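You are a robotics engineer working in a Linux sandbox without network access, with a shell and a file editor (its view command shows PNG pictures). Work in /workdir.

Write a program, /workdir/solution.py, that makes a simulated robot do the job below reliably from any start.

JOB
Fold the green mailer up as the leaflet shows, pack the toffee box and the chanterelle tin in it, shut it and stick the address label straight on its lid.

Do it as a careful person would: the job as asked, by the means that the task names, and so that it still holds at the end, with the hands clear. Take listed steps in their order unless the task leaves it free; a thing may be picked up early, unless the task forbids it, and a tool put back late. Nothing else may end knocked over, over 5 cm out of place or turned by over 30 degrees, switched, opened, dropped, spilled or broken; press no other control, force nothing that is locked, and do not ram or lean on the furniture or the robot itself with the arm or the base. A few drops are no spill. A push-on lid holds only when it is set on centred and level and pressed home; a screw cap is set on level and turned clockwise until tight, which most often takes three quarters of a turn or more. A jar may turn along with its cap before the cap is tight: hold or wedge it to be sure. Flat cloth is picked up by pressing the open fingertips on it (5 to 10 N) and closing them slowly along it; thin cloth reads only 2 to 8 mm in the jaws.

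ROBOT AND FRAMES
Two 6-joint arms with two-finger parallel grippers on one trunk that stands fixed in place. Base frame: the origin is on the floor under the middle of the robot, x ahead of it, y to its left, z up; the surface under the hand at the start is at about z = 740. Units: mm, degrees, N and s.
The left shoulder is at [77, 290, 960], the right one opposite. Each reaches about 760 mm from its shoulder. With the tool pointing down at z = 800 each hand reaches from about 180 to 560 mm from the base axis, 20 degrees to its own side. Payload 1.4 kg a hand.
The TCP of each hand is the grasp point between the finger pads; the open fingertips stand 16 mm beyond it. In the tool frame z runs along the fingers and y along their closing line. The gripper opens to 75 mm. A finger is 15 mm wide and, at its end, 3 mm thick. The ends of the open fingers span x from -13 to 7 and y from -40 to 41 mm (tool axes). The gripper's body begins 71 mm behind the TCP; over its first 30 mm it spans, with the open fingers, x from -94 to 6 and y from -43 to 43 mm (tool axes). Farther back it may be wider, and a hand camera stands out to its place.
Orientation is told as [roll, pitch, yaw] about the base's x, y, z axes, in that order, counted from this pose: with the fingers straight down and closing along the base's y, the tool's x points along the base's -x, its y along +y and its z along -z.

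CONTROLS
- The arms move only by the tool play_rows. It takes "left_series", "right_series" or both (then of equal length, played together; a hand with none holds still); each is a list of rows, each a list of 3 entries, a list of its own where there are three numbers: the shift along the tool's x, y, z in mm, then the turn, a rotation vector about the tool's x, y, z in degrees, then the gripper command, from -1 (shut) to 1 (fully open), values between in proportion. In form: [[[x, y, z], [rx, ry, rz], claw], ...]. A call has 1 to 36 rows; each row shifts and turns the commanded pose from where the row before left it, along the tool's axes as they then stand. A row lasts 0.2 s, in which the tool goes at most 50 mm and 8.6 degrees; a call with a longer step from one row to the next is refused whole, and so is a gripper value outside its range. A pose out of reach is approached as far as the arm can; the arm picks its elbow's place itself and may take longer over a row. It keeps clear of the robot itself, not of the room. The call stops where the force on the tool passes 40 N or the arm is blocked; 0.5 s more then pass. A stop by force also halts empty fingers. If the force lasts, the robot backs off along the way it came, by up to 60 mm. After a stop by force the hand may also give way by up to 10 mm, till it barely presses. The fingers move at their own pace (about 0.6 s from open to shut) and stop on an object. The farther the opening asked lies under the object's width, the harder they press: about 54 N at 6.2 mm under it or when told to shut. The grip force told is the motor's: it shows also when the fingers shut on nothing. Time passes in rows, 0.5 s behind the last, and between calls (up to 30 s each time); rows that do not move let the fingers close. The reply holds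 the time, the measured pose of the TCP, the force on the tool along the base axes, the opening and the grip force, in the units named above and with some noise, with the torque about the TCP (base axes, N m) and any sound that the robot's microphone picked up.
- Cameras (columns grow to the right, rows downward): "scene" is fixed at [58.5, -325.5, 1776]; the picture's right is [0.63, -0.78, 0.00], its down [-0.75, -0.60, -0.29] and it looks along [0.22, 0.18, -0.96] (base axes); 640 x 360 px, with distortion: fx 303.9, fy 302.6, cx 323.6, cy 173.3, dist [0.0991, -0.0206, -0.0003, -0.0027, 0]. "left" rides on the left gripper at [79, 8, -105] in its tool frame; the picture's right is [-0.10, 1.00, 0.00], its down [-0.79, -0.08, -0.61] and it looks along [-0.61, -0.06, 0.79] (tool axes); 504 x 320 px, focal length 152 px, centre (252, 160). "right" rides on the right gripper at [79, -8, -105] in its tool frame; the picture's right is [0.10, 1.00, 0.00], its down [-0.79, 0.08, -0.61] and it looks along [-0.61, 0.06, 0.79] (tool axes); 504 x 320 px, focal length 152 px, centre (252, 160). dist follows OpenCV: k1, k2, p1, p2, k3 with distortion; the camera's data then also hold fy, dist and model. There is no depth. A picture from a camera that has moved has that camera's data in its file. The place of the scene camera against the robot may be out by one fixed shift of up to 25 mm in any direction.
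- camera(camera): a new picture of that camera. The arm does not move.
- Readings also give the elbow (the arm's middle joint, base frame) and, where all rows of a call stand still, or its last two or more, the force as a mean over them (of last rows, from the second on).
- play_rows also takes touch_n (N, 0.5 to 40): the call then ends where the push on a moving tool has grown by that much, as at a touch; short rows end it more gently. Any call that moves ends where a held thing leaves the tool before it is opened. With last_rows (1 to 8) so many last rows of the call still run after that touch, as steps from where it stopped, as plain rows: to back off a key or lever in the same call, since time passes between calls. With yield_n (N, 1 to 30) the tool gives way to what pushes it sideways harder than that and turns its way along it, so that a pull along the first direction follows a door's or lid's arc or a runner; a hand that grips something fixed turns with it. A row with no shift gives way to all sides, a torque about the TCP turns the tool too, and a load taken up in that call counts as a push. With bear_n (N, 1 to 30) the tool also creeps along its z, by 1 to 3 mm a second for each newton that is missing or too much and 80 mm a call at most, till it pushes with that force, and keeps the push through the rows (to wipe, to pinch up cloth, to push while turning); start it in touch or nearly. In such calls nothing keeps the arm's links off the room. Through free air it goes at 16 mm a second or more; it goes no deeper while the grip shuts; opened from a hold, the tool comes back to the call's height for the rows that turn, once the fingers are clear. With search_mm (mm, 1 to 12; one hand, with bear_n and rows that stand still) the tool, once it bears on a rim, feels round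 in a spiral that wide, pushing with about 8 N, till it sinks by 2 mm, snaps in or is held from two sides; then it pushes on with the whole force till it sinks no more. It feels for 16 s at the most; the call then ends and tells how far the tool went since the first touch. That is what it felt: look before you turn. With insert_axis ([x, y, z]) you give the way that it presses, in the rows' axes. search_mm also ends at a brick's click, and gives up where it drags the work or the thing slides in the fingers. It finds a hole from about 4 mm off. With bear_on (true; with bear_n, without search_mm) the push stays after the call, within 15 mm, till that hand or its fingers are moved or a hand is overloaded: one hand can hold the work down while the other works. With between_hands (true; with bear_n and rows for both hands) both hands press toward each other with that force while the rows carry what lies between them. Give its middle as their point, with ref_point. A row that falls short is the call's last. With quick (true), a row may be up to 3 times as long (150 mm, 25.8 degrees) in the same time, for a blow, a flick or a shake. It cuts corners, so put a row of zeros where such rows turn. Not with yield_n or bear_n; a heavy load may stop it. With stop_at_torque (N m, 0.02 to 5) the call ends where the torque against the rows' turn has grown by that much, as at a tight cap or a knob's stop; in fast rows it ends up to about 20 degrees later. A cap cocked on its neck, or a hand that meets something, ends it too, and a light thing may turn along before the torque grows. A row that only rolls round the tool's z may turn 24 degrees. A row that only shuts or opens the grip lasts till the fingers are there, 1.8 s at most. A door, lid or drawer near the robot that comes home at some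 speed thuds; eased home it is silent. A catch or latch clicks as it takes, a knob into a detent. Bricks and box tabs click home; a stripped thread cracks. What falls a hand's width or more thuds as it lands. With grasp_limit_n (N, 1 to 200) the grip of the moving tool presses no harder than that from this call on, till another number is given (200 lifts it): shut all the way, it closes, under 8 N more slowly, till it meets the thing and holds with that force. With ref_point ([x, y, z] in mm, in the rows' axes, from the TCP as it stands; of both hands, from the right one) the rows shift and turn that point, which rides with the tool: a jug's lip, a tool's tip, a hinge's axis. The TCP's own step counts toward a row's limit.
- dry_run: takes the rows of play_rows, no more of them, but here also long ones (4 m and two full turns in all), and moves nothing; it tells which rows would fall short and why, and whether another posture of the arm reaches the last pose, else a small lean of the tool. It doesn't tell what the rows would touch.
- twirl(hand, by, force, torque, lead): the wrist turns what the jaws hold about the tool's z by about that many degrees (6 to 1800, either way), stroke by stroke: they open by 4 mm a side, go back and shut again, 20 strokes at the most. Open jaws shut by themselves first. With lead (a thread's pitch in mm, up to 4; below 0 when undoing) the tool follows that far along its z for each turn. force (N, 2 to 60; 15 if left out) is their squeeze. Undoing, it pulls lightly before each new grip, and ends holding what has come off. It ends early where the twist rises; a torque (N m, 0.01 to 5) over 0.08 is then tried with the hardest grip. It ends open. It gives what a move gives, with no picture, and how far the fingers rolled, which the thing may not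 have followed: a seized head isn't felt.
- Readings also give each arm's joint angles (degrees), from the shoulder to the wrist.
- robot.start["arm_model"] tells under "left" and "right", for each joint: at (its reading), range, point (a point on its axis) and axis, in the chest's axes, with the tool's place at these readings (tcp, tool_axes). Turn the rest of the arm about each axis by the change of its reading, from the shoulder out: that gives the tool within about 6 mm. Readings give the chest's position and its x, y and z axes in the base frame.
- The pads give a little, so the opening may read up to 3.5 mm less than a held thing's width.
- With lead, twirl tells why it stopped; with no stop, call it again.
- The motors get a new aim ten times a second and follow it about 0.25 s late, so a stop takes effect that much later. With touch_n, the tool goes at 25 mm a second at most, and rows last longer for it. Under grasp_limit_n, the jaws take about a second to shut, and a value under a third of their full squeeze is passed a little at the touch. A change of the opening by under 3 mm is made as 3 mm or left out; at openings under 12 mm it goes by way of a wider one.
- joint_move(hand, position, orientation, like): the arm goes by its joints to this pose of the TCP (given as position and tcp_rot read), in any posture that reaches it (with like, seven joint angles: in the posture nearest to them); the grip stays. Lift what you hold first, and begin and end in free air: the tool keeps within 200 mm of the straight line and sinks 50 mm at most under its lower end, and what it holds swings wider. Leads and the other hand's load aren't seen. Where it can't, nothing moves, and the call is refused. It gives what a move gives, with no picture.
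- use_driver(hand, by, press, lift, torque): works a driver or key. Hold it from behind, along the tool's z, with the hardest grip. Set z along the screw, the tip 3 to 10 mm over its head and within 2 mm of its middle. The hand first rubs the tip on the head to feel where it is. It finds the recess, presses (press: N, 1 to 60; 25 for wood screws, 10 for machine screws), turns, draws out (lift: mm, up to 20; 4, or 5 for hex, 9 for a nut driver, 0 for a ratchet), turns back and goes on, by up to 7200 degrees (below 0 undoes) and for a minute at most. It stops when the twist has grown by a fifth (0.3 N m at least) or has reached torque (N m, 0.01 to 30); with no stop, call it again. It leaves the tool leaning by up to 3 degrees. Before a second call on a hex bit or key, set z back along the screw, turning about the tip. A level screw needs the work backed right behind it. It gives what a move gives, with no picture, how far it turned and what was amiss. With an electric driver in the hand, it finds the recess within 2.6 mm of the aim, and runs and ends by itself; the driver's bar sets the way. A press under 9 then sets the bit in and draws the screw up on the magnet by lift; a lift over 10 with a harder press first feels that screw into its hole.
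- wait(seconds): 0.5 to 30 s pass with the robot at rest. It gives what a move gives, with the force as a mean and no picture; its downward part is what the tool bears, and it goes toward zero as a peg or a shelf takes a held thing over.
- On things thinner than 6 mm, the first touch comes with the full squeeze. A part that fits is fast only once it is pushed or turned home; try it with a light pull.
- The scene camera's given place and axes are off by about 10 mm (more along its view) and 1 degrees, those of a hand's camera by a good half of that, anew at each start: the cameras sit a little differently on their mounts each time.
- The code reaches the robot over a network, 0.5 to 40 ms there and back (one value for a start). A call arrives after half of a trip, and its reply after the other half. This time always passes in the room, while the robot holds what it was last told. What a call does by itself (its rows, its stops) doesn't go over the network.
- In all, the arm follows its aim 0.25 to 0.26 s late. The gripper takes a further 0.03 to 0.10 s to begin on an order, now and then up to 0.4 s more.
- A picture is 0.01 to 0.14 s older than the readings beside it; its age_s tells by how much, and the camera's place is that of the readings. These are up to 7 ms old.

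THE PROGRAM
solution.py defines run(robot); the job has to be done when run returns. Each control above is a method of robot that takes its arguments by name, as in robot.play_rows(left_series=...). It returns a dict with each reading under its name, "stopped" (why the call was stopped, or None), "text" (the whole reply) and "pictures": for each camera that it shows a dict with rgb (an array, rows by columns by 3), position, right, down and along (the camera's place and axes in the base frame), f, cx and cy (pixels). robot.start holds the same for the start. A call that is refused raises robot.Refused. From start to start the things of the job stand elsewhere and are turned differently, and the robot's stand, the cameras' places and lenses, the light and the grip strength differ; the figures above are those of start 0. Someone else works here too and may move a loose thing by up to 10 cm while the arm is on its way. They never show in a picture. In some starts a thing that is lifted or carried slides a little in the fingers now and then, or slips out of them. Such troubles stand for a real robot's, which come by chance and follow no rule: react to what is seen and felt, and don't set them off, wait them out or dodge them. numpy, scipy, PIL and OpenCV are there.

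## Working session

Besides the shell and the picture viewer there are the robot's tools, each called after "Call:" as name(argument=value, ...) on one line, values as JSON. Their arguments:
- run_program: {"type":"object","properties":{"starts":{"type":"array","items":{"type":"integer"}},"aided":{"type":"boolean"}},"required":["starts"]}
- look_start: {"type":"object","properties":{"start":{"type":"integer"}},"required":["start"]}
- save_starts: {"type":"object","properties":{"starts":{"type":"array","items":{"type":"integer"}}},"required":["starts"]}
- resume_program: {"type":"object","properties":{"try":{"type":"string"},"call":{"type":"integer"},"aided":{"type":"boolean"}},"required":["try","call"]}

Start 0 reads:
clock: 0.0
left_position: [311.8, 122.2, 987.3]
left_tcp_rot: [0.1, -0.2, -0.1]
left_contact_force: [-0.5, -0.3, -0.1]
left_torque: [-0.02, 0.01, 0.02]
left_finger_gap: 75.0
left_grasp_force: 0.0
left_joint angles: [31.1, 16.0, 0.0, 84.6, 79.3, 90.2, 31.1]
left_elbow: [139.1, 252.1, 1214.1]
right_position: [354.0, -175.0, 955.6]
right_tcp_rot: [0.3, -0.1, 0.2]
right_contact_force: [-1.1, -0.7, 0.8]
right_torque: [0.03, -0.01, 0.04]
right_finger_gap: 75.0
right_grasp_force: 0.1
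right_joint angles: [20.2, 19.4, 0.0, 87.3, 73.1, 89.8, 20.0]
right_elbow: [161.1, -263.0, 1209.0]
chest position: [0.2, -0.2, 959.9]
chest axes: [[1.0, 0.0, 0.0], [0.0, 1.0, 0.0], [0.0, 0.0, 1.0]]
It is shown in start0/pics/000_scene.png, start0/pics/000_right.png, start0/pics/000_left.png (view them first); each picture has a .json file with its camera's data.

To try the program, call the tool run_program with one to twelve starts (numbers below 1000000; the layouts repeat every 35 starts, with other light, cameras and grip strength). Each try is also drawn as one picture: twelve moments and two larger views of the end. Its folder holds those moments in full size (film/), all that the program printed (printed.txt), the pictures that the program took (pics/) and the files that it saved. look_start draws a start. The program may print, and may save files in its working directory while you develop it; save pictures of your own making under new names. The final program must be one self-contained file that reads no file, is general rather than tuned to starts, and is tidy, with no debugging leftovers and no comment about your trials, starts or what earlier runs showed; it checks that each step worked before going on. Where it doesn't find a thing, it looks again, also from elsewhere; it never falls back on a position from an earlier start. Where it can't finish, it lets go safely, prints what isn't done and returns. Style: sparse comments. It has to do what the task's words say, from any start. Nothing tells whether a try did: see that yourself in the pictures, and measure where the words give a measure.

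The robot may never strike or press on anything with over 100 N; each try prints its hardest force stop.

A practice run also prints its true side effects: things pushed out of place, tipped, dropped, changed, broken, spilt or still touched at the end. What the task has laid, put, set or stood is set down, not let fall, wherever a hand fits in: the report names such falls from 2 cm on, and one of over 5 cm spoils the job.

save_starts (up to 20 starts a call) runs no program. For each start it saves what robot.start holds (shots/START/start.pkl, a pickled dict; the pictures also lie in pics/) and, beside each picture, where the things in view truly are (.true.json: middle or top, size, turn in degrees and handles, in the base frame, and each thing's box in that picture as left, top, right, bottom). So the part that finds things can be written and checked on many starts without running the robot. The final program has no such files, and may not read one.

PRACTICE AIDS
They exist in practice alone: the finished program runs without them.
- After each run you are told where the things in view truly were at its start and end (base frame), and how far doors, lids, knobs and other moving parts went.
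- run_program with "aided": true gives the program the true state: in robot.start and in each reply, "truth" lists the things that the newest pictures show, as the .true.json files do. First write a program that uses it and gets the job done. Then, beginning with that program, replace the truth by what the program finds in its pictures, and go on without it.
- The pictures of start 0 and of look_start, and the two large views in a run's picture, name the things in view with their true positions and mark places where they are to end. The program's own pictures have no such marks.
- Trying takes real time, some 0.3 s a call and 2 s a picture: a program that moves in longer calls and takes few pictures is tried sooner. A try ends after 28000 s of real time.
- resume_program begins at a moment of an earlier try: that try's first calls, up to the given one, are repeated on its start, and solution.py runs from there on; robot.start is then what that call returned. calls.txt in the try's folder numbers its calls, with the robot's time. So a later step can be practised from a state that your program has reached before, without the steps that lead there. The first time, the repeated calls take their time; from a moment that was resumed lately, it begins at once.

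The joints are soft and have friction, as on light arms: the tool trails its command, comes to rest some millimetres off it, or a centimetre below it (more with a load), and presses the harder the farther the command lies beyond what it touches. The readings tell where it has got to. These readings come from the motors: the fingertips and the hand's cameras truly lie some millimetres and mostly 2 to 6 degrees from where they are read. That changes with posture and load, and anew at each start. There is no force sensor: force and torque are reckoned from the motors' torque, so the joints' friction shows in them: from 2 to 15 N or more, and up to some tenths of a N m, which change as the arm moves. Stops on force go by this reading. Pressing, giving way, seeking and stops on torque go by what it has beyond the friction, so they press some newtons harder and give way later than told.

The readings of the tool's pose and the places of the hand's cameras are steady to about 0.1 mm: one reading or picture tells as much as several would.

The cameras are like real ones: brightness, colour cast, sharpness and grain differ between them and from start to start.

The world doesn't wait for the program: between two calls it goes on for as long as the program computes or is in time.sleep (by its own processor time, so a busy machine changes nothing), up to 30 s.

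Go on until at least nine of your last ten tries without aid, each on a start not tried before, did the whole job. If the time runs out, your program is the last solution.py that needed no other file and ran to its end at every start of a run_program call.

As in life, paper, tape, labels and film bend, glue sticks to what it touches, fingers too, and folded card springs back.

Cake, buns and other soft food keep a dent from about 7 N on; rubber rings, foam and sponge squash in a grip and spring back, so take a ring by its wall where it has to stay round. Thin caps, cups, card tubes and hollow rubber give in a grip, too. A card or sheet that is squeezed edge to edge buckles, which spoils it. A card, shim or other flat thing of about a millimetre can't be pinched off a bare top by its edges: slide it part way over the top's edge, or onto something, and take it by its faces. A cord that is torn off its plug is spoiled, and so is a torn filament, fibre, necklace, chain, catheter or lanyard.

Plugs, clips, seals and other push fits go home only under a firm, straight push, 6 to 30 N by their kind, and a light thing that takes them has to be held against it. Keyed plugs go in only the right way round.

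```bash
cd /workdir; ls -laR . | head -50; cat start0/pics/*.json; nproc; free -g; python3 -V
```

```text
.:
total 16
drwxr-xr-x  4 agent agent 4096 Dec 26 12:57 .
drwxr-xr-x 22 root  root  4096 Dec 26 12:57 ..
drwxr-xr-x  2 agent agent 4096 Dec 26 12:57 pics
drwxr-xr-x  3 agent agent 4096 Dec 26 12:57 start0

./pics:
total 8
drwxr-xr-x 2 agent agent 4096 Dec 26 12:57 .
drwxr-xr-x 4 agent agent 4096 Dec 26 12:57 ..

./start0:
total 12
drwxr-xr-x 3 agent agent 4096 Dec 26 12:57 .
drwxr-xr-x 4 agent agent 4096 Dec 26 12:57 ..
drwxr-xr-x 2 agent agent 4096 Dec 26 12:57 pics

./start0/pics:
total 888
drwxr-xr-x 2 agent agent   4096 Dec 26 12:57 .
drwxr-xr-x 3 agent agent   4096 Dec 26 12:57 ..
-rw-r--r-- 1 agent agent    195 Jan  1  1970 000_left.json
-rw-r--r-- 1 agent agent 272967 Jan  1  1970 000_left.png
-rw-r--r-- 1 agent agent    196 Jan  1  1970 000_right.json
-rw-r--r-- 1 agent agent 247097 Jan  1  1970 000_right.png
-rw-r--r-- 1 agent agent    276 Jan  1  1970 000_scene.json
-rw-r--r-- 1 agent agent 362355 Jan  1  1970 000_scene.png
{"position": [232.1, 130.3, 1091.3], "right": [0.0997, 0.995, 0.002], "down": [0.7858, -0.0799, 0.6133], "along": [0.6104, -0.0596, -0.7898], "f": 151.7, "cx": 252.0, "cy": 160.0, "age_s": 0.087}{"position": [274.6, -183.5, 1059.7], "right": [-0.0996, 0.995, 0.0048], "down": [0.7871, 0.0758, 0.6121], "along": [0.6087, 0.0648, -0.7908], "f": 151.7, "cx": 252.0, "cy": 160.0, "age_s": 0.111}{"position": [58.5, -325.5, 1776.0], "right": [0.6281, -0.7782, 0.0], "down": [-0.7451, -0.6014, -0.2884], "along": [0.2244, 0.1811, -0.9575], "f": 303.9, "cx": 323.6, "cy": 173.3, "fy": 302.6, "dist": [0.0991, -0.0206, -0.0003, -0.0027, 0], "model": "radial", "age_s": 0.094}2
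               total        used        free      shared  buff/cache   available
Mem:               3           0           3           0           0           3
Swap:              0           0           0
Python 3.13.15
```

View /workdir/start0/pics/000_scene.png

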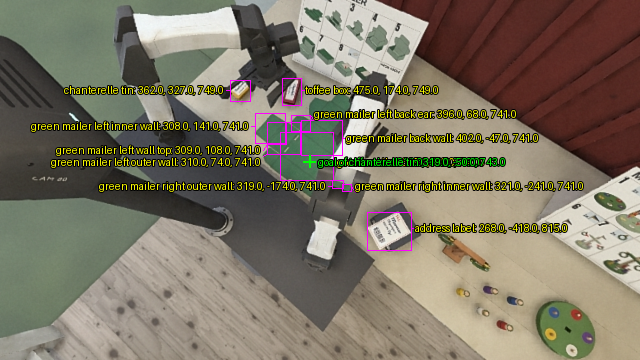

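View /workdir/start0/pics/000_right.png

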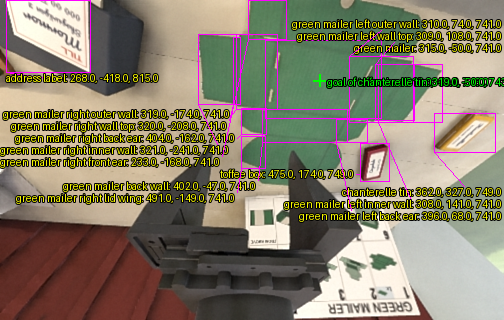

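View /workdir/start0/pics/000_left.png

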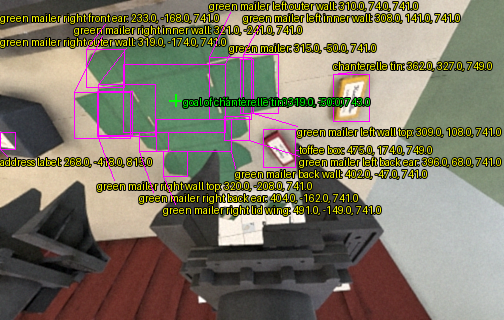

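Call:
save_starts(starts=[0,1,2,3,4,5,6,7,8,9,10,11])

```text
shots/0: start.pkl, pics/000_scene.true.json, pics/000_right.true.json, pics/000_left.true.json
shots/1: start.pkl, pics/000_scene.true.json, pics/000_right.true.json, pics/000_left.true.json
shots/2: start.pkl, pics/000_scene.true.json, pics/000_right.true.json, pics/000_left.true.json
shots/3: start.pkl, pics/000_scene.true.json, pics/000_right.true.json, pics/000_left.true.json
shots/4: start.pkl, pics/000_scene.true.json, pics/000_right.true.json, pics/000_left.true.json
shots/5: start.pkl, pics/000_scene.true.json, pics/000_right.true.json, pics/000_left.true.json
shots/6: start.pkl, pics/000_scene.true.json, pics/000_right.true.json, pics/000_left.true.json
shots/7: start.pkl, pics/000_scene.true.json, pics/000_right.true.json, pics/000_left.true.json
shots/8: start.pkl, pics/000_scene.true.json, pics/000_right.true.json, pics/000_left.true.json
shots/9: start.pkl, pics/000_scene.true.json, pics/000_right.true.json, pics/000_left.true.json
shots/10: start.pkl, pics/000_scene.true.json, pics/000_right.true.json, pics/000_left.true.json
shots/11: start.pkl, pics/000_scene.true.json, pics/000_right.true.json, pics/000_left.true.json
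```

```bash
cd /workdir; ls -R shots/0; cat shots/0/pics/000_scene.true.json; echo; python3 -c "
import pickle,pprint
s=pickle.load(open('shots/0/start.pkl','rb'))
for k,v in s.items():
    if k=='pictures':
        for c,p in v.items(): print(c,{kk:(vv if kk!='rgb' else vv.shape) for kk,vv in p.items()})
    else: print(k,':',v)
"; pip list 2>/dev/null
```

```text
shots/0:
pics
start.pkl

shots/0/pics:
000_left.json
000_left.png
000_left.true.json
000_right.json
000_right.png
000_right.true.json
000_scene.json
000_scene.png
000_scene.true.json
{"time_s": 0.0, "things": [{"name": "green mailer", "centre": [315.0, -50.0, 741.0], "size": [186.0, 113.0, 3.0], "yaw": -88.0, "tilt": 0, "foot_top_z": [740.0, 743.0], "box": [280, 132, 333, 180]}, {"name": "toffee box", "centre": [475.0, 174.0, 749.0], "size": [110.0, 45.0, 18.0], "yaw": -153.0, "tilt": 0, "foot_top_z": [740.0, 758.0], "box": [282, 78, 301, 105]}, {"name": "green mailer inside", "top": [319.0, -50.0, 743.0], "size": [142.0, 86.0], "yaw": -88.0}, {"name": "chanterelle tin", "centre": [362.0, 327.0, 749.0], "size": [90.0, 52.0, 18.0], "yaw": 1.0, "tilt": 0, "foot_top_z": [740.0, 758.0], "box": [230, 80, 250, 101]}, {"name": "address label", "centre": [268.0, -418.0, 815.0], "size": [76.0, 114.0, 0.0], "yaw": -113.0, "tilt": 0, "foot_top_z": [814.0, 816.0], "box": [367, 212, 411, 250]}, {"name": "green mailer right outer wall", "centre": [319.0, -174.0, 741.0], "moves": "turns", "axis": [-1.0, -0.03, 0.0], "pivot": [318.0, -143.0, 741.0], "now": -0.0, "shut_open": [90.0, 0.0], "box": [332, 180, 343, 188]}, {"name": "green mailer right wall top", "centre": [320.0, -208.0, 741.0], "moves": "turns", "axis": [-1.0, -0.03, 0.0], "pivot": [320.0, -204.0, 741.0], "now": 0.0, "shut_open": [90.0, 0.0]}, {"name": "green mailer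 right back ear", "centre": [404.0, -162.0, 741.0], "handles": [[401.0, -182.0, 741.0]], "moves": "turns", "axis": [-1.0, -0.03, 0.0], "pivot": [405.0, -137.0, 741.0], "now": 0.0, "shut_open": [90.0, 0.0]}, {"name": "green mailer right inner wall", "centre": [321.0, -241.0, 741.0], "handles": [[322.0, -263.0, 741.0]], "moves": "turns", "axis": [-1.0, -0.03, 0.0], "pivot": [320.0, -211.0, 741.0], "now": 0.0, "shut_open": [90.0, 0.0], "box": [342, 184, 351, 191]}, {"name": "green mailer left wall top", "centre": [309.0, 108.0, 741.0], "moves": "turns", "axis": [1.0, 0.03, 0.0], "pivot": [309.0, 104.0, 741.0], "now": 0.0, "shut_open": [90.0, 0.0], "box": [267, 122, 286, 144]}, {"name": "green mailer left inner wall", "centre": [308.0, 141.0, 741.0], "handles": [[307.0, 163.0, 741.0]], "moves": "turns", "axis": [1.0, 0.03, 0.0], "pivot": [309.0, 111.0, 741.0], "now": 0.0, "shut_open": [90.0, 0.0], "box": [255, 113, 285, 143]}, {"name": "green mailer right front ear", "centre": [233.0, -168.0, 741.0], "handles": [[237.0, -187.0, 741.0]], "moves": "turns", "axis": [-1.0, -0.03, 0.0], "pivot": [230.0, -143.0, 741.0], "now": -0.0, "shut_open": [90.0, 0.0]}, {"name": "green mailer left outer wall", "centre": [310.0, 74.0, 741.0], "moves": "turns", "axis": [1.0, 0.03, 0.0], "pivot": [311.0, 43.0, 741.0], "now": -0.0, "shut_open": [90.0, 0.0], "box": [267, 122, 300, 154]}, {"name": "green mailer back wall", "centre": [402.0, -47.0, 741.0], "moves": "turns", "axis": [0.03, -1.0, 0.0], "pivot": [371.0, -48.0, 741.0], "now": -0.0, "shut_open": [90.0, 0.0], "box": [301, 120, 342, 155]}, {"name": "green mailer right lid wing", "centre": [491.0, -149.0, 741.0], "handles": [[503.0, -170.0, 741.0]], "moves": "turns", "axis": [-1.0, -0.03, 0.0], "pivot": [488.0, -126.0, 741.0], "now": 0.0,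 "shut_open": [90.0, 0.0]}, {"name": "green mailer left back ear", "centre": [396.0, 68.0, 741.0], "handles": [[392.0, 87.0, 741.0]], "moves": "turns", "axis": [1.0, 0.03, 0.0], "pivot": [399.0, 43.0, 741.0], "now": 0.0, "shut_open": [90.0, 0.0], "box": [291, 115, 310, 131]}]}
stopped : None
text : clock: 0.0
left_position: [311.8, 122.2, 987.3]
left_tcp_rot: [0.1, -0.2, -0.1]
left_contact_force: [-0.5, -0.3, -0.1]
left_torque: [-0.02, 0.01, 0.02]
left_finger_gap: 75.0
left_grasp_force: 0.0
left_joint angles: [31.1, 16.0, 0.0, 84.6, 79.3, 90.2, 31.1]
left_elbow: [139.1, 252.1, 1214.1]
right_position: [354.0, -175.0, 955.6]
right_tcp_rot: [0.3, -0.1, 0.2]
right_contact_force: [-1.1, -0.7, 0.8]
right_torque: [0.03, -0.01, 0.04]
right_finger_gap: 75.0
right_grasp_force: 0.1
right_joint angles: [20.2, 19.4, 0.0, 87.3, 73.1, 89.8, 20.0]
right_elbow: [161.1, -263.0, 1209.0]
chest position: [0.2, -0.2, 959.9]
chest axes: [[1.0, 0.0, 0.0], [0.0, 1.0, 0.0], [0.0, 0.0, 1.0]]
clock : 0.0
left_position : [311.8, 122.2, 987.3]
left_tcp_rot : [0.1, -0.2, -0.1]
left_contact_force : [-0.5, -0.3, -0.1]
left_torque : [-0.02, 0.01, 0.02]
left_finger_gap : 75.0
left_grasp_force : 0.0
left_joint angles : [31.1, 16.0, 0.0, 84.6, 79.3, 90.2, 31.1]
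left_elbow : [139.1, 252.1, 1214.1]
right_position : [354.0, -175.0, 955.6]
right_tcp_rot : [0.3, -0.1, 0.2]
right_contact_force : [-1.1, -0.7, 0.8]
right_torque : [0.03, -0.01, 0.04]
right_finger_gap : 75.0
right_grasp_force : 0.1
right_joint angles : [20.2, 19.4, 0.0, 87.3, 73.1, 89.8, 20.0]
right_elbow : [161.1, -263.0, 1209.0]
chest position : [0.2, -0.2, 959.9]
chest axes : [[1.0, 0.0, 0.0], [0.0, 1.0, 0.0], [0.0, 0.0, 1.0]]
scene {'position': array([  58.5, -325.5, 1776. ]), 'right': array([ 0.6281, -0.7782,  0.    ]), 'down': array([-0.7451, -0.6014, -0.2884]), 'along': array([ 0.2244,  0.1811, -0.9575]), 'f': 303.9, 'cx': 323.6, 'cy': 173.3, 'fy': 302.6, 'dist': array([ 0.0991, -0.0206, -0.0003, -0.0027,  0.    ]), 'model': 'radial', 'age_s': 0.094, 'rgb': (360, 640, 3)}
right {'position': array([ 274.6, -183.5, 1059.7]), 'right': array([-0.0996,  0.995 ,  0.0048]), 'down': array([0.7871, 0.0758, 0.6121]), 'along': array([ 0.6087,  0.0648, -0.7908]), 'f': 151.7, 'cx': 252.0, 'cy': 160.0, 'age_s': 0.111, 'rgb': (320, 504, 3)}
left {'position': array([ 232.1,  130.3, 1091.3]), 'right': array([0.0997, 0.995 , 0.002 ]), 'down': array([ 0.7858, -0.0799,  0.6133]), 'along': array([ 0.6104, -0.0596, -0.7898]), 'f': 151.7, 'cx': 252.0, 'cy': 160.0, 'age_s': 0.087, 'rgb': (320, 504, 3)}
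arm_model : {'left': {'at': [31.12, 16.01, 0.0, 84.59, 79.28, 90.22, 31.05], 'range': [[-148.0, 173.0], [-88.0, 118.0], [0.0, 0.0], [2.0, 175.0], [-88.0, 88.0], [2.0, 178.0], [-118.0, 118.0]], 'point': [[60.0, 300.0, -40.9], [77.1, 289.6, 0.0], [77.1, 289.6, 0.0], [139.4, 252.0, 253.8], [355.0, 121.8, 267.7], [389.0, 101.4, 193.7], [355.3, 121.8, 158.4]], 'axis': [[0.0, 0.0, -1.0], [0.5169, 0.8561, 0.0], [0.0, 0.0, 0.0], [0.5169, 0.8561, 0.0], [0.5169, 0.8561, 0.0], [0.8561, -0.5169, 0.002], [-0.0037, -0.0022, 1.0]], 'slides': [False, False, False, False, False, False, False], 'tcp': [311.8, 122.2, 27.2], 'tool_axes': [[-1.0, 0.0012, -0.0037], [0.0012, 1.0, 0.0022], [0.0037, 0.0022, -1.0]]}, 'right': {'at': [20.21, 19.4, 0.0, 87.33, 73.11, 89.75, 20.02], 'range': [[-148.0, 173.0], [-88.0, 118.0], [0.0, 0.0], [2.0, 175.0], [-88.0, 88.0], [2.0, 178.0], [-118.0, 118.0]], 'point': [[60.0, -300.0, -40.9], [78.8, -293.1, 0.0], [78.8, -293.1, 0.0], [161.0, -262.8, 249.0], [397.4, -175.8, 236.0], [434.7, -162.1, 162.1], [397.7, -175.5, 126.7]], 'axis': [[0.0, 0.0, 1.0], [-0.3455, 0.9384, 0.0], [0.0, 0.0, 0.0], [-0.3455, 0.9384, 0.0], [-0.3455, 0.9384, 0.0], [-0.9384, -0.3455, -0.003], [0.0013, 0.0051, -1.0]], 'slides': [False, False, False, False, False, False, False], 'tcp': [353.9, -175.0, -4.4], 'tool_axes': [[-1.0, -0.0033, -0.0014], [-0.0033, 1.0, 0.0051], [0.0013, 0.0051, -1.0]]}}
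```

```bash
cd /workdir; python3 -c "
import pickle,cv2,numpy as np
print(cv2.__version__, np.__version__)
import scipy; print(scipy.__version__)
for st in [0]:
    s=pickle.load(open(f'shots/{st}/start.pkl','rb'))
    for c,p in s['pictures'].items():
        im=cv2.resize(p['rgb'][:,:,::-1],None,fx=3,fy=3,interpolation=cv2.INTER_CUBIC)
        cv2.imwrite(f'/tmp/s{st}_{c}.png',im)
ims=[]
for st in range(12):
    s=pickle.load(open(f'shots/{st}/start.pkl','rb'))
    ims.append(s['pictures']['scene']['rgb'][:,:,::-1])
cv2.imwrite('/tmp/all.png',np.vstack([np.hstack(ims[i*3:i*3+3]) for i in range(4)]))
"; python3 -m pip list 2>/dev/null
```

```text
4.12.0 2.3.5
1.16.1
```

View /tmp/s0_scene.png

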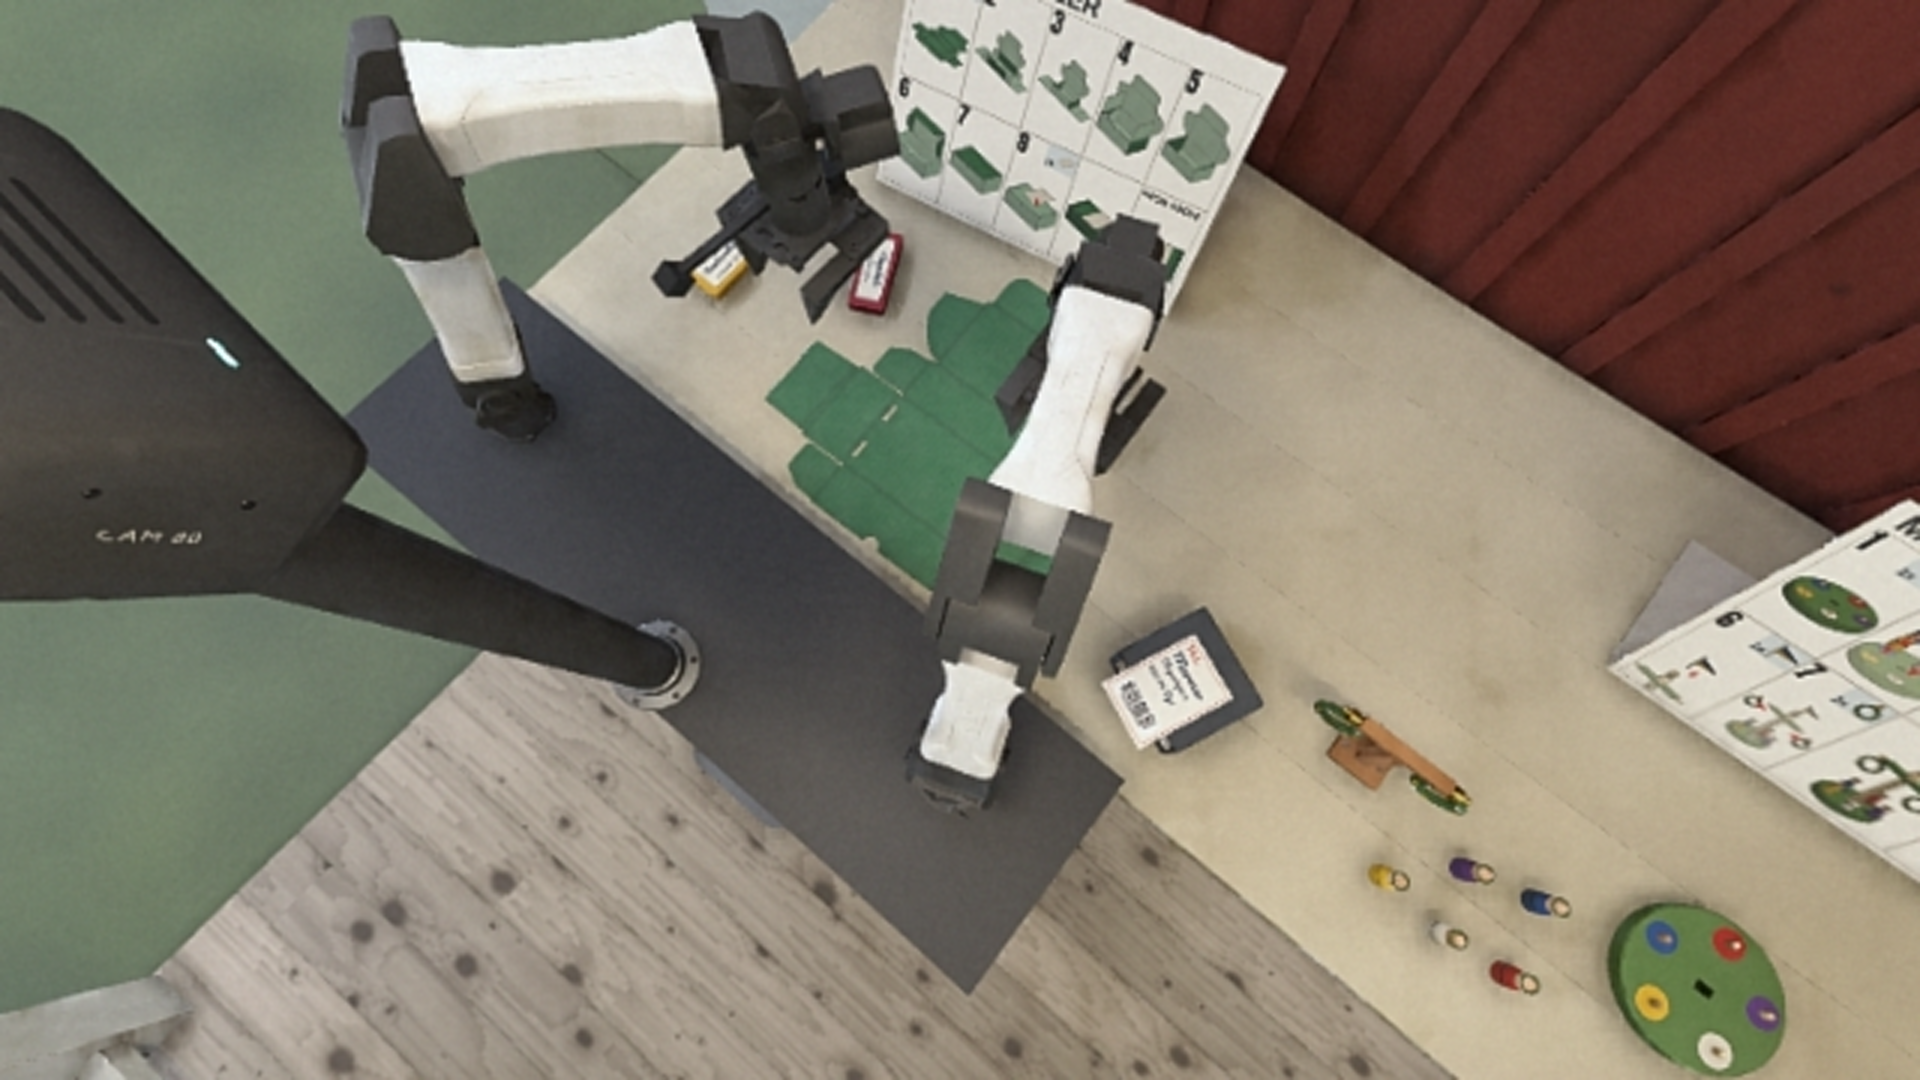

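View /tmp/all.png

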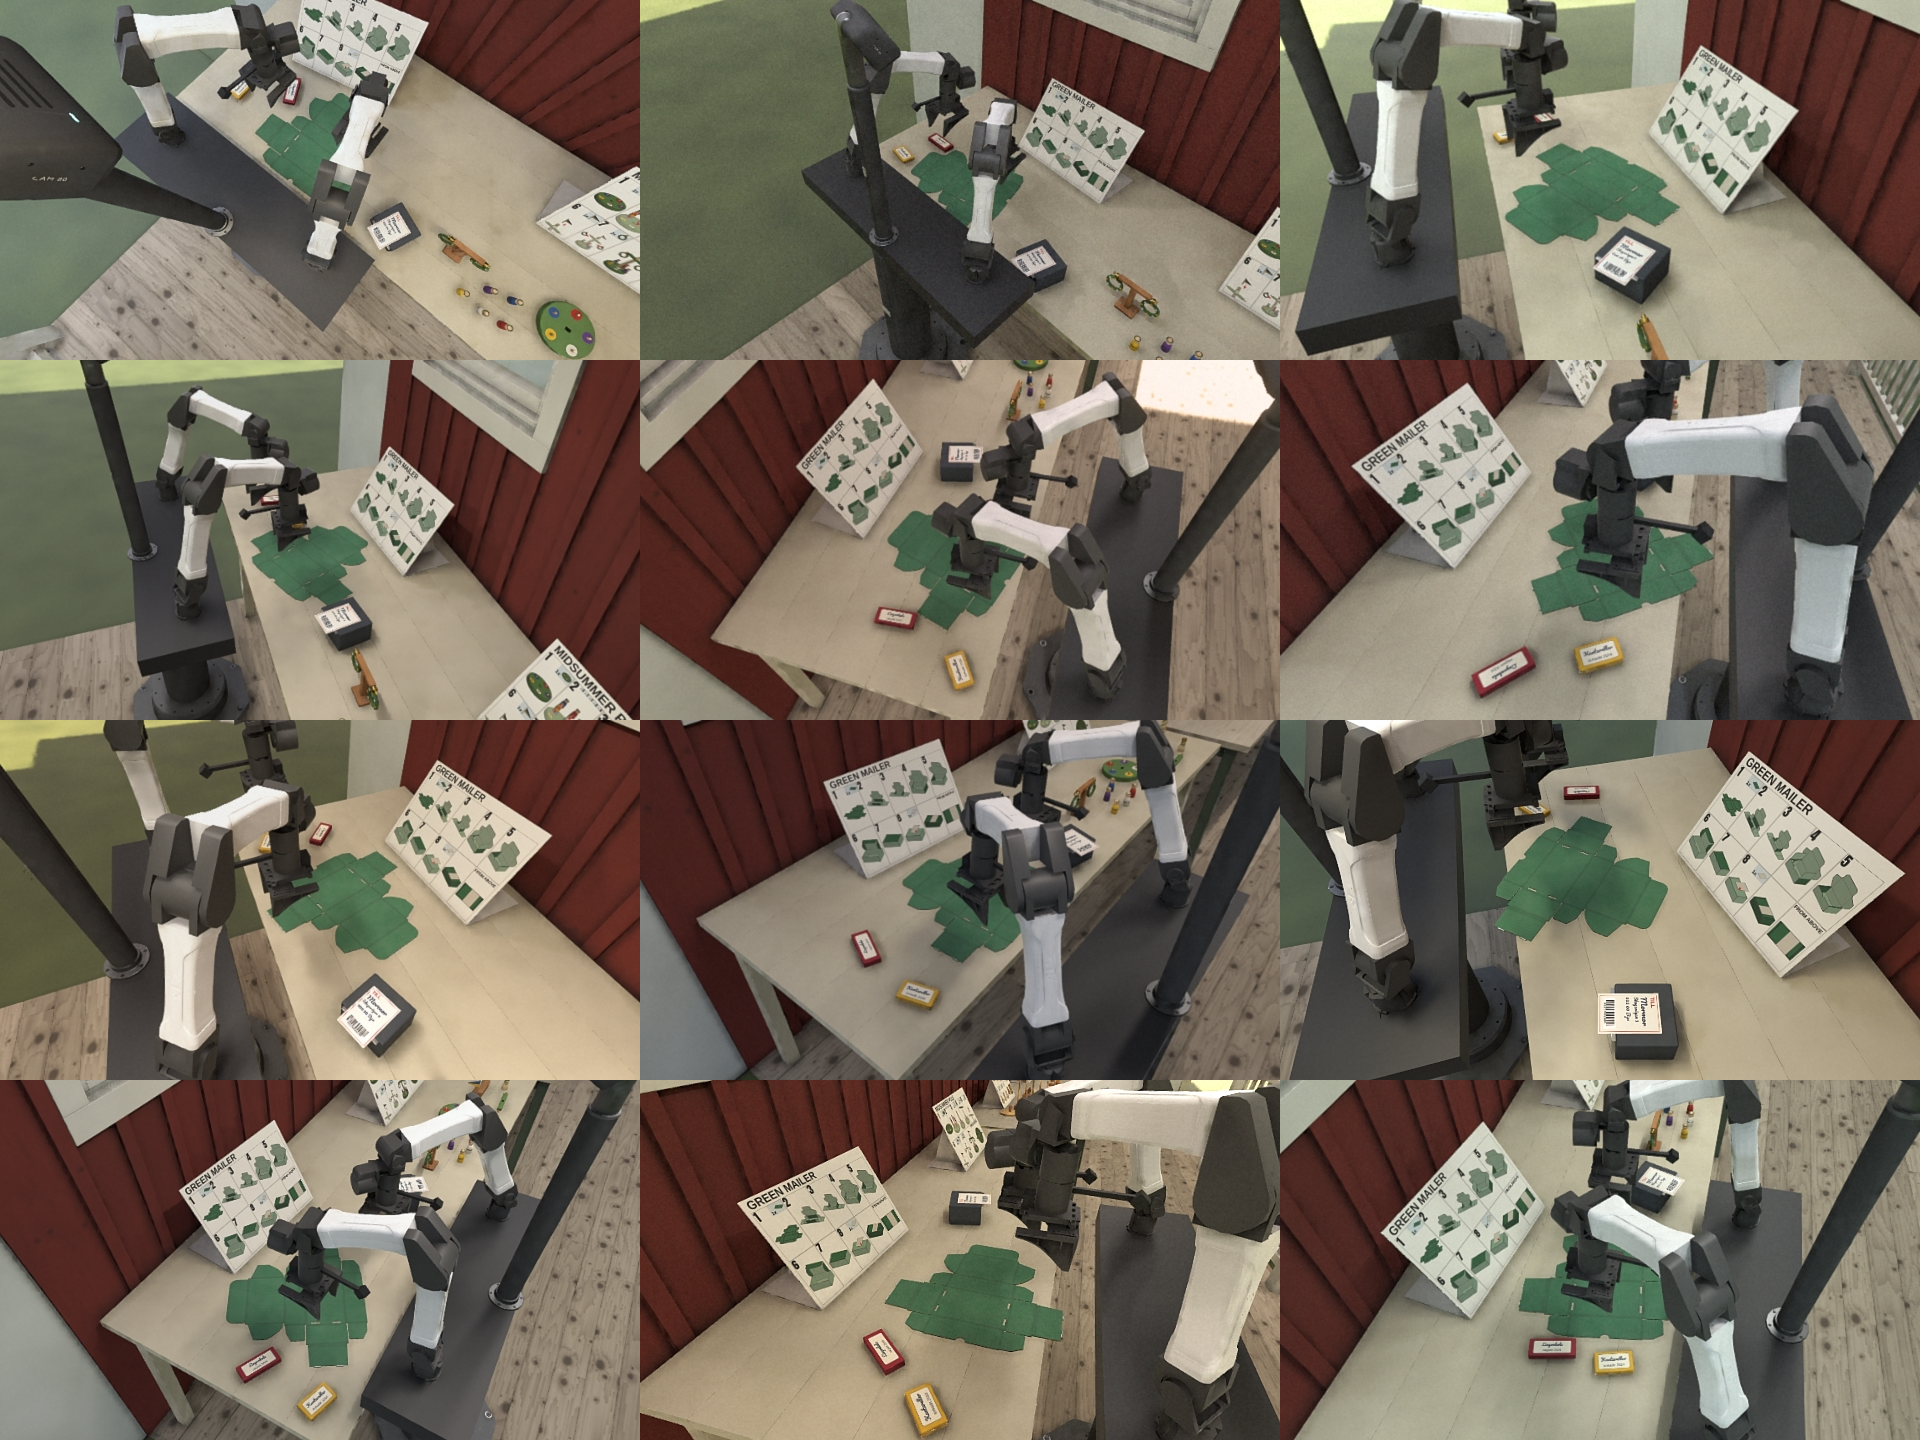

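Call:
save_starts(starts=[12,13,14,15,16,17,18,19,20,21,22,23,24,25,26,27,28,29,30,31])

```text
shots/12: start.pkl, pics/000_scene.true.json, pics/000_right.true.json, pics/000_left.true.json
shots/13: start.pkl, pics/000_scene.true.json, pics/000_right.true.json, pics/000_left.true.json
shots/14: start.pkl, pics/000_scene.true.json, pics/000_right.true.json, pics/000_left.true.json
shots/15: start.pkl, pics/000_scene.true.json, pics/000_right.true.json, pics/000_left.true.json
shots/16: start.pkl, pics/000_scene.true.json, pics/000_right.true.json, pics/000_left.true.json
shots/17: start.pkl, pics/000_scene.true.json, pics/000_right.true.json, pics/000_left.true.json
shots/18: start.pkl, pics/000_scene.true.json, pics/000_right.true.json, pics/000_left.true.json
shots/19: start.pkl, pics/000_scene.true.json, pics/000_right.true.json, pics/000_left.true.json
shots/20: start.pkl, pics/000_scene.true.json, pics/000_right.true.json, pics/000_left.true.json
shots/21: start.pkl, pics/000_scene.true.json, pics/000_right.true.json, pics/000_left.true.json
shots/22: start.pkl, pics/000_scene.true.json, pics/000_right.true.json, pics/000_left.true.json
shots/23: start.pkl, pics/000_scene.true.json, pics/000_right.true.json, pics/000_left.true.json
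shots/24: start.pkl, pics/000_scene.true.json, pics/000_right.true.json, pics/000_left.true.json
shots/25: start.pkl, pics/000_scene.true.json, pics/000_right.true.json, pics/000_left.true.json
shots/26: start.pkl, pics/000_scene.true.json, pics/000_right.true.json, pics/000_left.true.json
shots/27: start.pkl, pics/000_scene.true.json, pics/000_right.true.json, pics/000_left.true.json
shots/28: start.pkl, pics/000_scene.true.json, pics/000_right.true.json, pics/000_left.true.json
shots/29: start.pkl, pics/000_scene.true.json, pics/000_right.true.json, pics/000_left.true.json
shots/30: start.pkl, pics/000_scene.true.json, pics/000_right.true.json, pics/000_left.true.json
shots/31: start.pkl, pics/000_scene.true.json, pics/000_right.true.json, pics/000_left.true.json
```

Call:
save_starts(starts=[32,33,34,35,36,37,70,71])

```text
shots/32: start.pkl, pics/000_scene.true.json, pics/000_right.true.json, pics/000_left.true.json
shots/33: start.pkl, pics/000_scene.true.json, pics/000_right.true.json, pics/000_left.true.json
shots/34: start.pkl, pics/000_scene.true.json, pics/000_right.true.json, pics/000_left.true.json
shots/35: start.pkl, pics/000_scene.true.json, pics/000_right.true.json, pics/000_left.true.json
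shots/36: start.pkl, pics/000_scene.true.json, pics/000_right.true.json, pics/000_left.true.json
shots/37: start.pkl, pics/000_scene.true.json, pics/000_right.true.json, pics/000_left.true.json
shots/70: start.pkl, pics/000_scene.true.json, pics/000_right.true.json, pics/000_left.true.json
shots/71: start.pkl, pics/000_scene.true.json, pics/000_right.true.json, pics/000_left.true.json
```

```bash
cd /workdir; cat > /tmp/tab.py <<'E'
import pickle,json,glob,numpy as np,os
for st in sorted(int(x) for x in os.listdir('shots')):
    T={}
    for f in glob.glob(f'shots/{st}/pics/*.true.json'):
        for t in json.load(open(f))['things']: T[t['name']]=t
    s=pickle.load(open(f'shots/{st}/start.pkl','rb'))
    def g(n):
        t=T.get(n)
        return f"{str([int(v) for v in t['centre']]):17s}{t['yaw']:5.0f} {str([int(v) for v in t['size']]):14s}" if t else '-'*37
    m=T['green mailer']; b=T.get('green mailer back wall')
    ld=np.degrees(np.arctan2(b['centre'][1]-m['centre'][1],b['centre'][0]-m['centre'][0])) if b else np.nan
    print(f'{st:2d}',g('green mailer'),f'lid{ld:5.0f}',g('toffee box'),g('chanterelle tin'),g('address label'),[int(v) for v in s['pictures']['scene']['position']],int(s['pictures']['scene']['f']),s['pictures']['left']['f'],int(s['chest position'][2]))
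E
python3 /tmp/tab.py
```

```text
 0 [315, -50, 741]    -88 [186, 113, 3]  lid    2 [475, 174, 749]   -153 [110, 45, 18]  [362, 327, 749]      1 [90, 52, 18]   [268, -418, 815]  -113 [76, 114, 0]   [58, -325, 1776] 303 151.7 959
 1 [400, 17, 741]      14 [186, 113, 3]  lid  104 [461, 317, 749]    -91 [110, 45, 18]  [305, 362, 749]   -100 [90, 52, 18]   [240, -363, 815]  -107 [76, 114, 0]   [-529, -881, 2031] 493 151.7 960
 2 [548, -29, 741]    120 [186, 113, 3]  lid -150 [450, 341, 749]    -72 [110, 45, 18]  [338, 261, 749]   -165 [90, 52, 18]   [485, -396, 815]   -53 [76, 114, 0]   [229, -1068, 1532] 493 151.7 959
 3 [444, -81, 741]    -67 [186, 113, 3]  lid   23 [459, 329, 749]     -9 [110, 45, 18]  [511, 172, 749]   -112 [90, 52, 18]   [464, -414, 815]   -82 [76, 114, 0]   [79, -1312, 1891] 493 151.7 960
 4 [455, 11, 741]    -105 [186, 113, 3]  lid  nan [608, 248, 749]   -173 [110, 45, 18]  [395, 333, 749]    -52 [90, 52, 18]   [598, -357, 815]   -74 [76, 114, 0]   [245, 714, 1924] 458 151.7 960
 5 [397, 9, 741]     -145 [186, 113, 3]  lid  -54 [573, 321, 749]     46 [110, 45, 18]  [404, 250, 749]   -150 [90, 52, 18]   [403, -365, 815]  -118 [76, 114, 0]   [295, 641, 1458] 404 151.7 960
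 6 [507, 142, 741]   -164 [186, 113, 3]  lid  -74 [558, 404, 749]   -133 [110, 45, 18]  [369, 421, 749]   -119 [90, 52, 18]   [399, -291, 815]   -70 [76, 114, 0]   [192, -563, 1518] 350 151.7 960
 7 [465, -100, 741]   -86 [186, 113, 3]  lid    4 [620, 238, 749]    -25 [110, 45, 18]  [416, 262, 749]   -162 [90, 52, 18]   [392, -425, 815]  -105 [76, 114, 0]   [-119, 729, 1675] 493 151.7 960
 8 [393, 36, 741]    -130 [186, 113, 3]  lid  nan [516, 339, 749]    170 [110, 45, 18]  [362, 292, 749]    -56 [90, 52, 18]   [452, -413, 815]  -103 [76, 114, 0]   [341, -707, 1530] 409 151.7 960
 9 [406, 167, 741]    -58 [186, 113, 3]  lid   32 [448, 443, 749]   -116 [110, 45, 18]  [265, 455, 749]   -108 [90, 52, 18]   [361, -348, 815]   -53 [76, 114, 0]   [7, 897, 1854] 467 151.7 959
10 [448, 16, 741]    -179 [186, 113, 3]  lid  -90 [595, 214, 749]    -37 [110, 45, 18]  [458, 313, 749]    -46 [90, 52, 18]   [569, -438, 815]   -77 [76, 114, 0]   [271, 693, 1374] 362 151.7 960
11 [368, -53, 741]   -170 [186, 113, 3]  lid  -79 [458, 122, 749]   -166 [110, 45, 18]  [310, 124, 749]   -162 [90, 52, 18]   [299, -443, 815]  -107 [76, 114, 0]   [190, 644, 1797] 493 151.7 960
12 [516, 137, 741]    165 [186, 113, 3]  lid -105 [545, 323, 749]   -148 [110, 45, 18]  [365, 365, 749]     71 [90, 52, 18]   [533, -354, 815]   -76 [76, 114, 0]   [441, 824, 1361] 377 151.7 960
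13 [358, -89, 741]    -75 [186, 113, 3]  lid   15 [435, 302, 749]    -33 [110, 45, 18]  [321, 255, 749]     86 [90, 52, 18]   [394, -426, 815]   -70 [76, 114, 0]   [157, 664, 1355] 493 151.7 960
14 [463, 39, 741]     -13 [186, 113, 3]  lid   77 [394, 369, 749]     76 [110, 45, 18]  [461, 522, 749]    149 [90, 52, 18]   [345, -230, 815]   -74 [76, 114, 0]   [212, 1038, 1802] 493 151.7 960
15 [386, 220, 741]     42 [186, 113, 3]  lid  132 [600, 389, 749]    117 [110, 45, 18]  [447, 499, 749]    -53 [90, 52, 18]   [372, -274, 815]   -96 [76, 114, 0]   [91, 1129, 1574] 493 151.7 959
16 [571, 8, 741]       84 [186, 113, 3]  lid  174 [544, 350, 749]     96 [110, 45, 18]  [412, 383, 749]    139 [90, 52, 18]   [437, -359, 815]  -123 [76, 114, 0]   [378, -785, 1391] 392 151.7 960
17 [432, -74, 741]    118 [186, 113, 3]  lid -151 [501, 246, 749]     99 [110, 45, 18]  [377, 292, 749]     -5 [90, 52, 18]   [404, -374, 815]   -83 [76, 114, 0]   [233, -781, 1352] 480 151.7 960
18 [512, 132, 741]     62 [186, 113, 3]  lid  153 [685, 481, 749]    -49 [110, 45, 18]  [531, 426, 749]     10 [90, 52, 18]   [614, -210, 815]   -65 [76, 114, 0]   [-572, 1454, 2230] 493 151.7 960
19 [389, 52, 741]    -116 [186, 113, 3]  lid  nan [443, 344, 749]    -28 [110, 45, 18]  [292, 285, 749]     68 [90, 52, 18]   [361, -477, 815]   -60 [76, 114, 0]   [17, -794, 1368] 402 151.7 960
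20 [407, -102, 741]     0 [186, 113, 3]  lid   89 [441, 236, 749]    -38 [110, 45, 18]  [316, 350, 749]     84 [90, 52, 18]   [399, -331, 815]   -88 [76, 114, 0]   [235, -746, 1359] 493 151.7 960
21 [396, 48, 741]      93 [186, 113, 3]  lid -177 [487, 345, 749]    156 [110, 45, 18]  [318, 368, 749]     52 [90, 52, 18]   [234, -234, 815]   -96 [76, 114, 0]   [328, -690, 1412] 475 151.7 960
22 [460, -41, 742]    -87 [186, 113, 3]  lid  nan [387, 278, 749]    112 [110, 45, 18]  [277, 209, 749]     48 [90, 52, 18]   [337, -423, 815]   -93 [76, 114, 0]   [335, 508, 1592] 405 151.7 960
23 [393, -118, 741]  -104 [186, 113, 3]  lid  -13 [485, 296, 749]    -80 [110, 45, 18]  [368, 184, 749]     90 [90, 52, 18]   [516, -381, 815]  -119 [76, 114, 0]   [-113, 1096, 1905] 493 151.7 960
24 [354, -96, 741]    -92 [186, 113, 3]  lid   -2 [631, 183, 749]     -8 [110, 45, 18]  [513, 121, 749]     71 [90, 52, 18]   [553, -372, 815]   -72 [76, 114, 0]   [160, -569, 1574] 438 151.7 959
25 [322, 131, 741]   -158 [186, 113, 3]  lid  -68 [463, 336, 749]    -64 [110, 45, 18]  [288, 382, 749]    -25 [90, 52, 18]   [314, -314, 815]  -106 [76, 114, 0]   [171, 805, 1372] 491 151.7 960
26 [401, 37, 741]    -155 [186, 113, 3]  lid  -65 [376, 330, 749]    -50 [110, 45, 18]  [258, 207, 749]     10 [90, 52, 18]   [405, -388, 815]   -52 [76, 114, 0]   [-584, -1604, 1990] 493 151.7 959
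27 [511, 55, 741]      41 [186, 113, 3]  lid  132 [280, 425, 749]    -58 [110, 45, 18]  [380, 470, 749]    103 [90, 52, 18]   [398, -362, 815]  -126 [76, 114, 0]   [-90, 919, 1784] 493 151.7 960
28 [390, -7, 741]     -85 [186, 113, 3]  lid  nan [438, 402, 749]    180 [110, 45, 18]  [559, 314, 749]     11 [90, 52, 18]   [548, -293, 815]   -81 [76, 114, 0]   [394, -700, 1311] 419 151.7 959
29 [415, 198, 741]   -130 [186, 113, 3]  lid  nan [543, 460, 749]     -8 [110, 45, 18]  [374, 446, 749]   -122 [90, 52, 18]   [376, -217, 815]   -92 [76, 114, 0]   [-232, 1387, 1720] 493 151.7 960
30 [368, -82, 741]    -97 [186, 113, 3]  lid  nan [546, 130, 749]    142 [110, 45, 18]  [299, 189, 749]     34 [90, 52, 18]   [309, -405, 815]  -121 [76, 114, 0]   [72, -834, 1349] 477 151.7 960
31 [401, 155, 741]   -105 [186, 113, 3]  lid  -15 [585, 331, 749]   -172 [110, 45, 18]  [565, 503, 749]   -173 [90, 52, 18]   [538, -251, 815]   -90 [76, 114, 0]   [57, -1086, 1953] 493 151.7 960
32 [478, 23, 741]      19 [186, 113, 3]  lid  109 [619, 305, 749]    179 [110, 45, 18]  [460, 387, 749]     93 [90, 52, 18]   [372, -348, 815]  -111 [76, 114, 0]   [294, -685, 1526] 365 151.7 960
33 [416, -94, 741]    -79 [186, 113, 3]  lid   11 [608, 235, 749]     98 [110, 45, 18]  [373, 217, 749]     54 [90, 52, 18]   [550, -446, 815]   -69 [76, 114, 0]   [347, -707, 1555] 354 151.7 960
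34 [423, 106, 741]    -74 [186, 113, 3]  lid  nan [672, 307, 749]   -172 [110, 45, 18]  [517, 452, 749]    -31 [90, 52, 18]   [597, -203, 815]  -117 [76, 114, 0]   [295, 1029, 1689] 493 151.7 959
35 [315, -50, 741]    -88 [186, 113, 3]  lid    2 [475, 174, 749]   -153 [110, 45, 18]  [362, 327, 749]      1 [90, 52, 18]   [268, -418, 815]  -113 [76, 114, 0]   [302, -848, 1429] 474 151.7 960
36 [400, 17, 741]      14 [186, 113, 3]  lid  104 [461, 317, 749]    -91 [110, 45, 18]  [305, 362, 749]   -100 [90, 52, 18]   [240, -363, 815]  -107 [76, 114, 0]   [-202, 1638, 2215] 493 151.7 960
37 [548, -29, 741]    120 [186, 113, 3]  lid -150 [450, 341, 749]    -72 [110, 45, 18]  [338, 261, 749]   -165 [90, 52, 18]   [485, -396, 815]   -53 [76, 114, 0]   [108, -971, 1628] 493 151.7 960
70 [315, -50, 741]    -88 [186, 113, 3]  lid  nan [475, 174, 749]   -153 [110, 45, 18]  [362, 327, 749]      1 [90, 52, 18]   [268, -418, 815]  -113 [76, 114, 0]   [294, -634, 1661] 370 151.7 960
71 [400, 17, 741]      14 [186, 113, 3]  lid  104 [461, 317, 749]    -91 [110, 45, 18]  [305, 362, 749]   -100 [90, 52, 18]   [240, -363, 815]  -107 [76, 114, 0]   [159, 712, 1454] 386 151.7 959
```

```bash
cd /workdir; python3 -c "
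import pickle,cv2,numpy as np
ims=[]
for st in range(12,36):
    s=pickle.load(open(f'shots/{st}/start.pkl','rb'))
    im=s['pictures']['scene']['rgb'][:,:,::-1].copy()
    cv2.putText(im,str(st),(5,20),0,0.7,(0,255,255),2)
    ims.append(im)
cv2.imwrite('/tmp/all.png',np.vstack([np.hstack(ims[i*3:i*3+3]) for i in range(4)]))
cv2.imwrite('/tmp/all2.png',np.vstack([np.hstack(ims[i*3:i*3+3]) for i in range(4,8)]))
"
```

```text
(no output)
```

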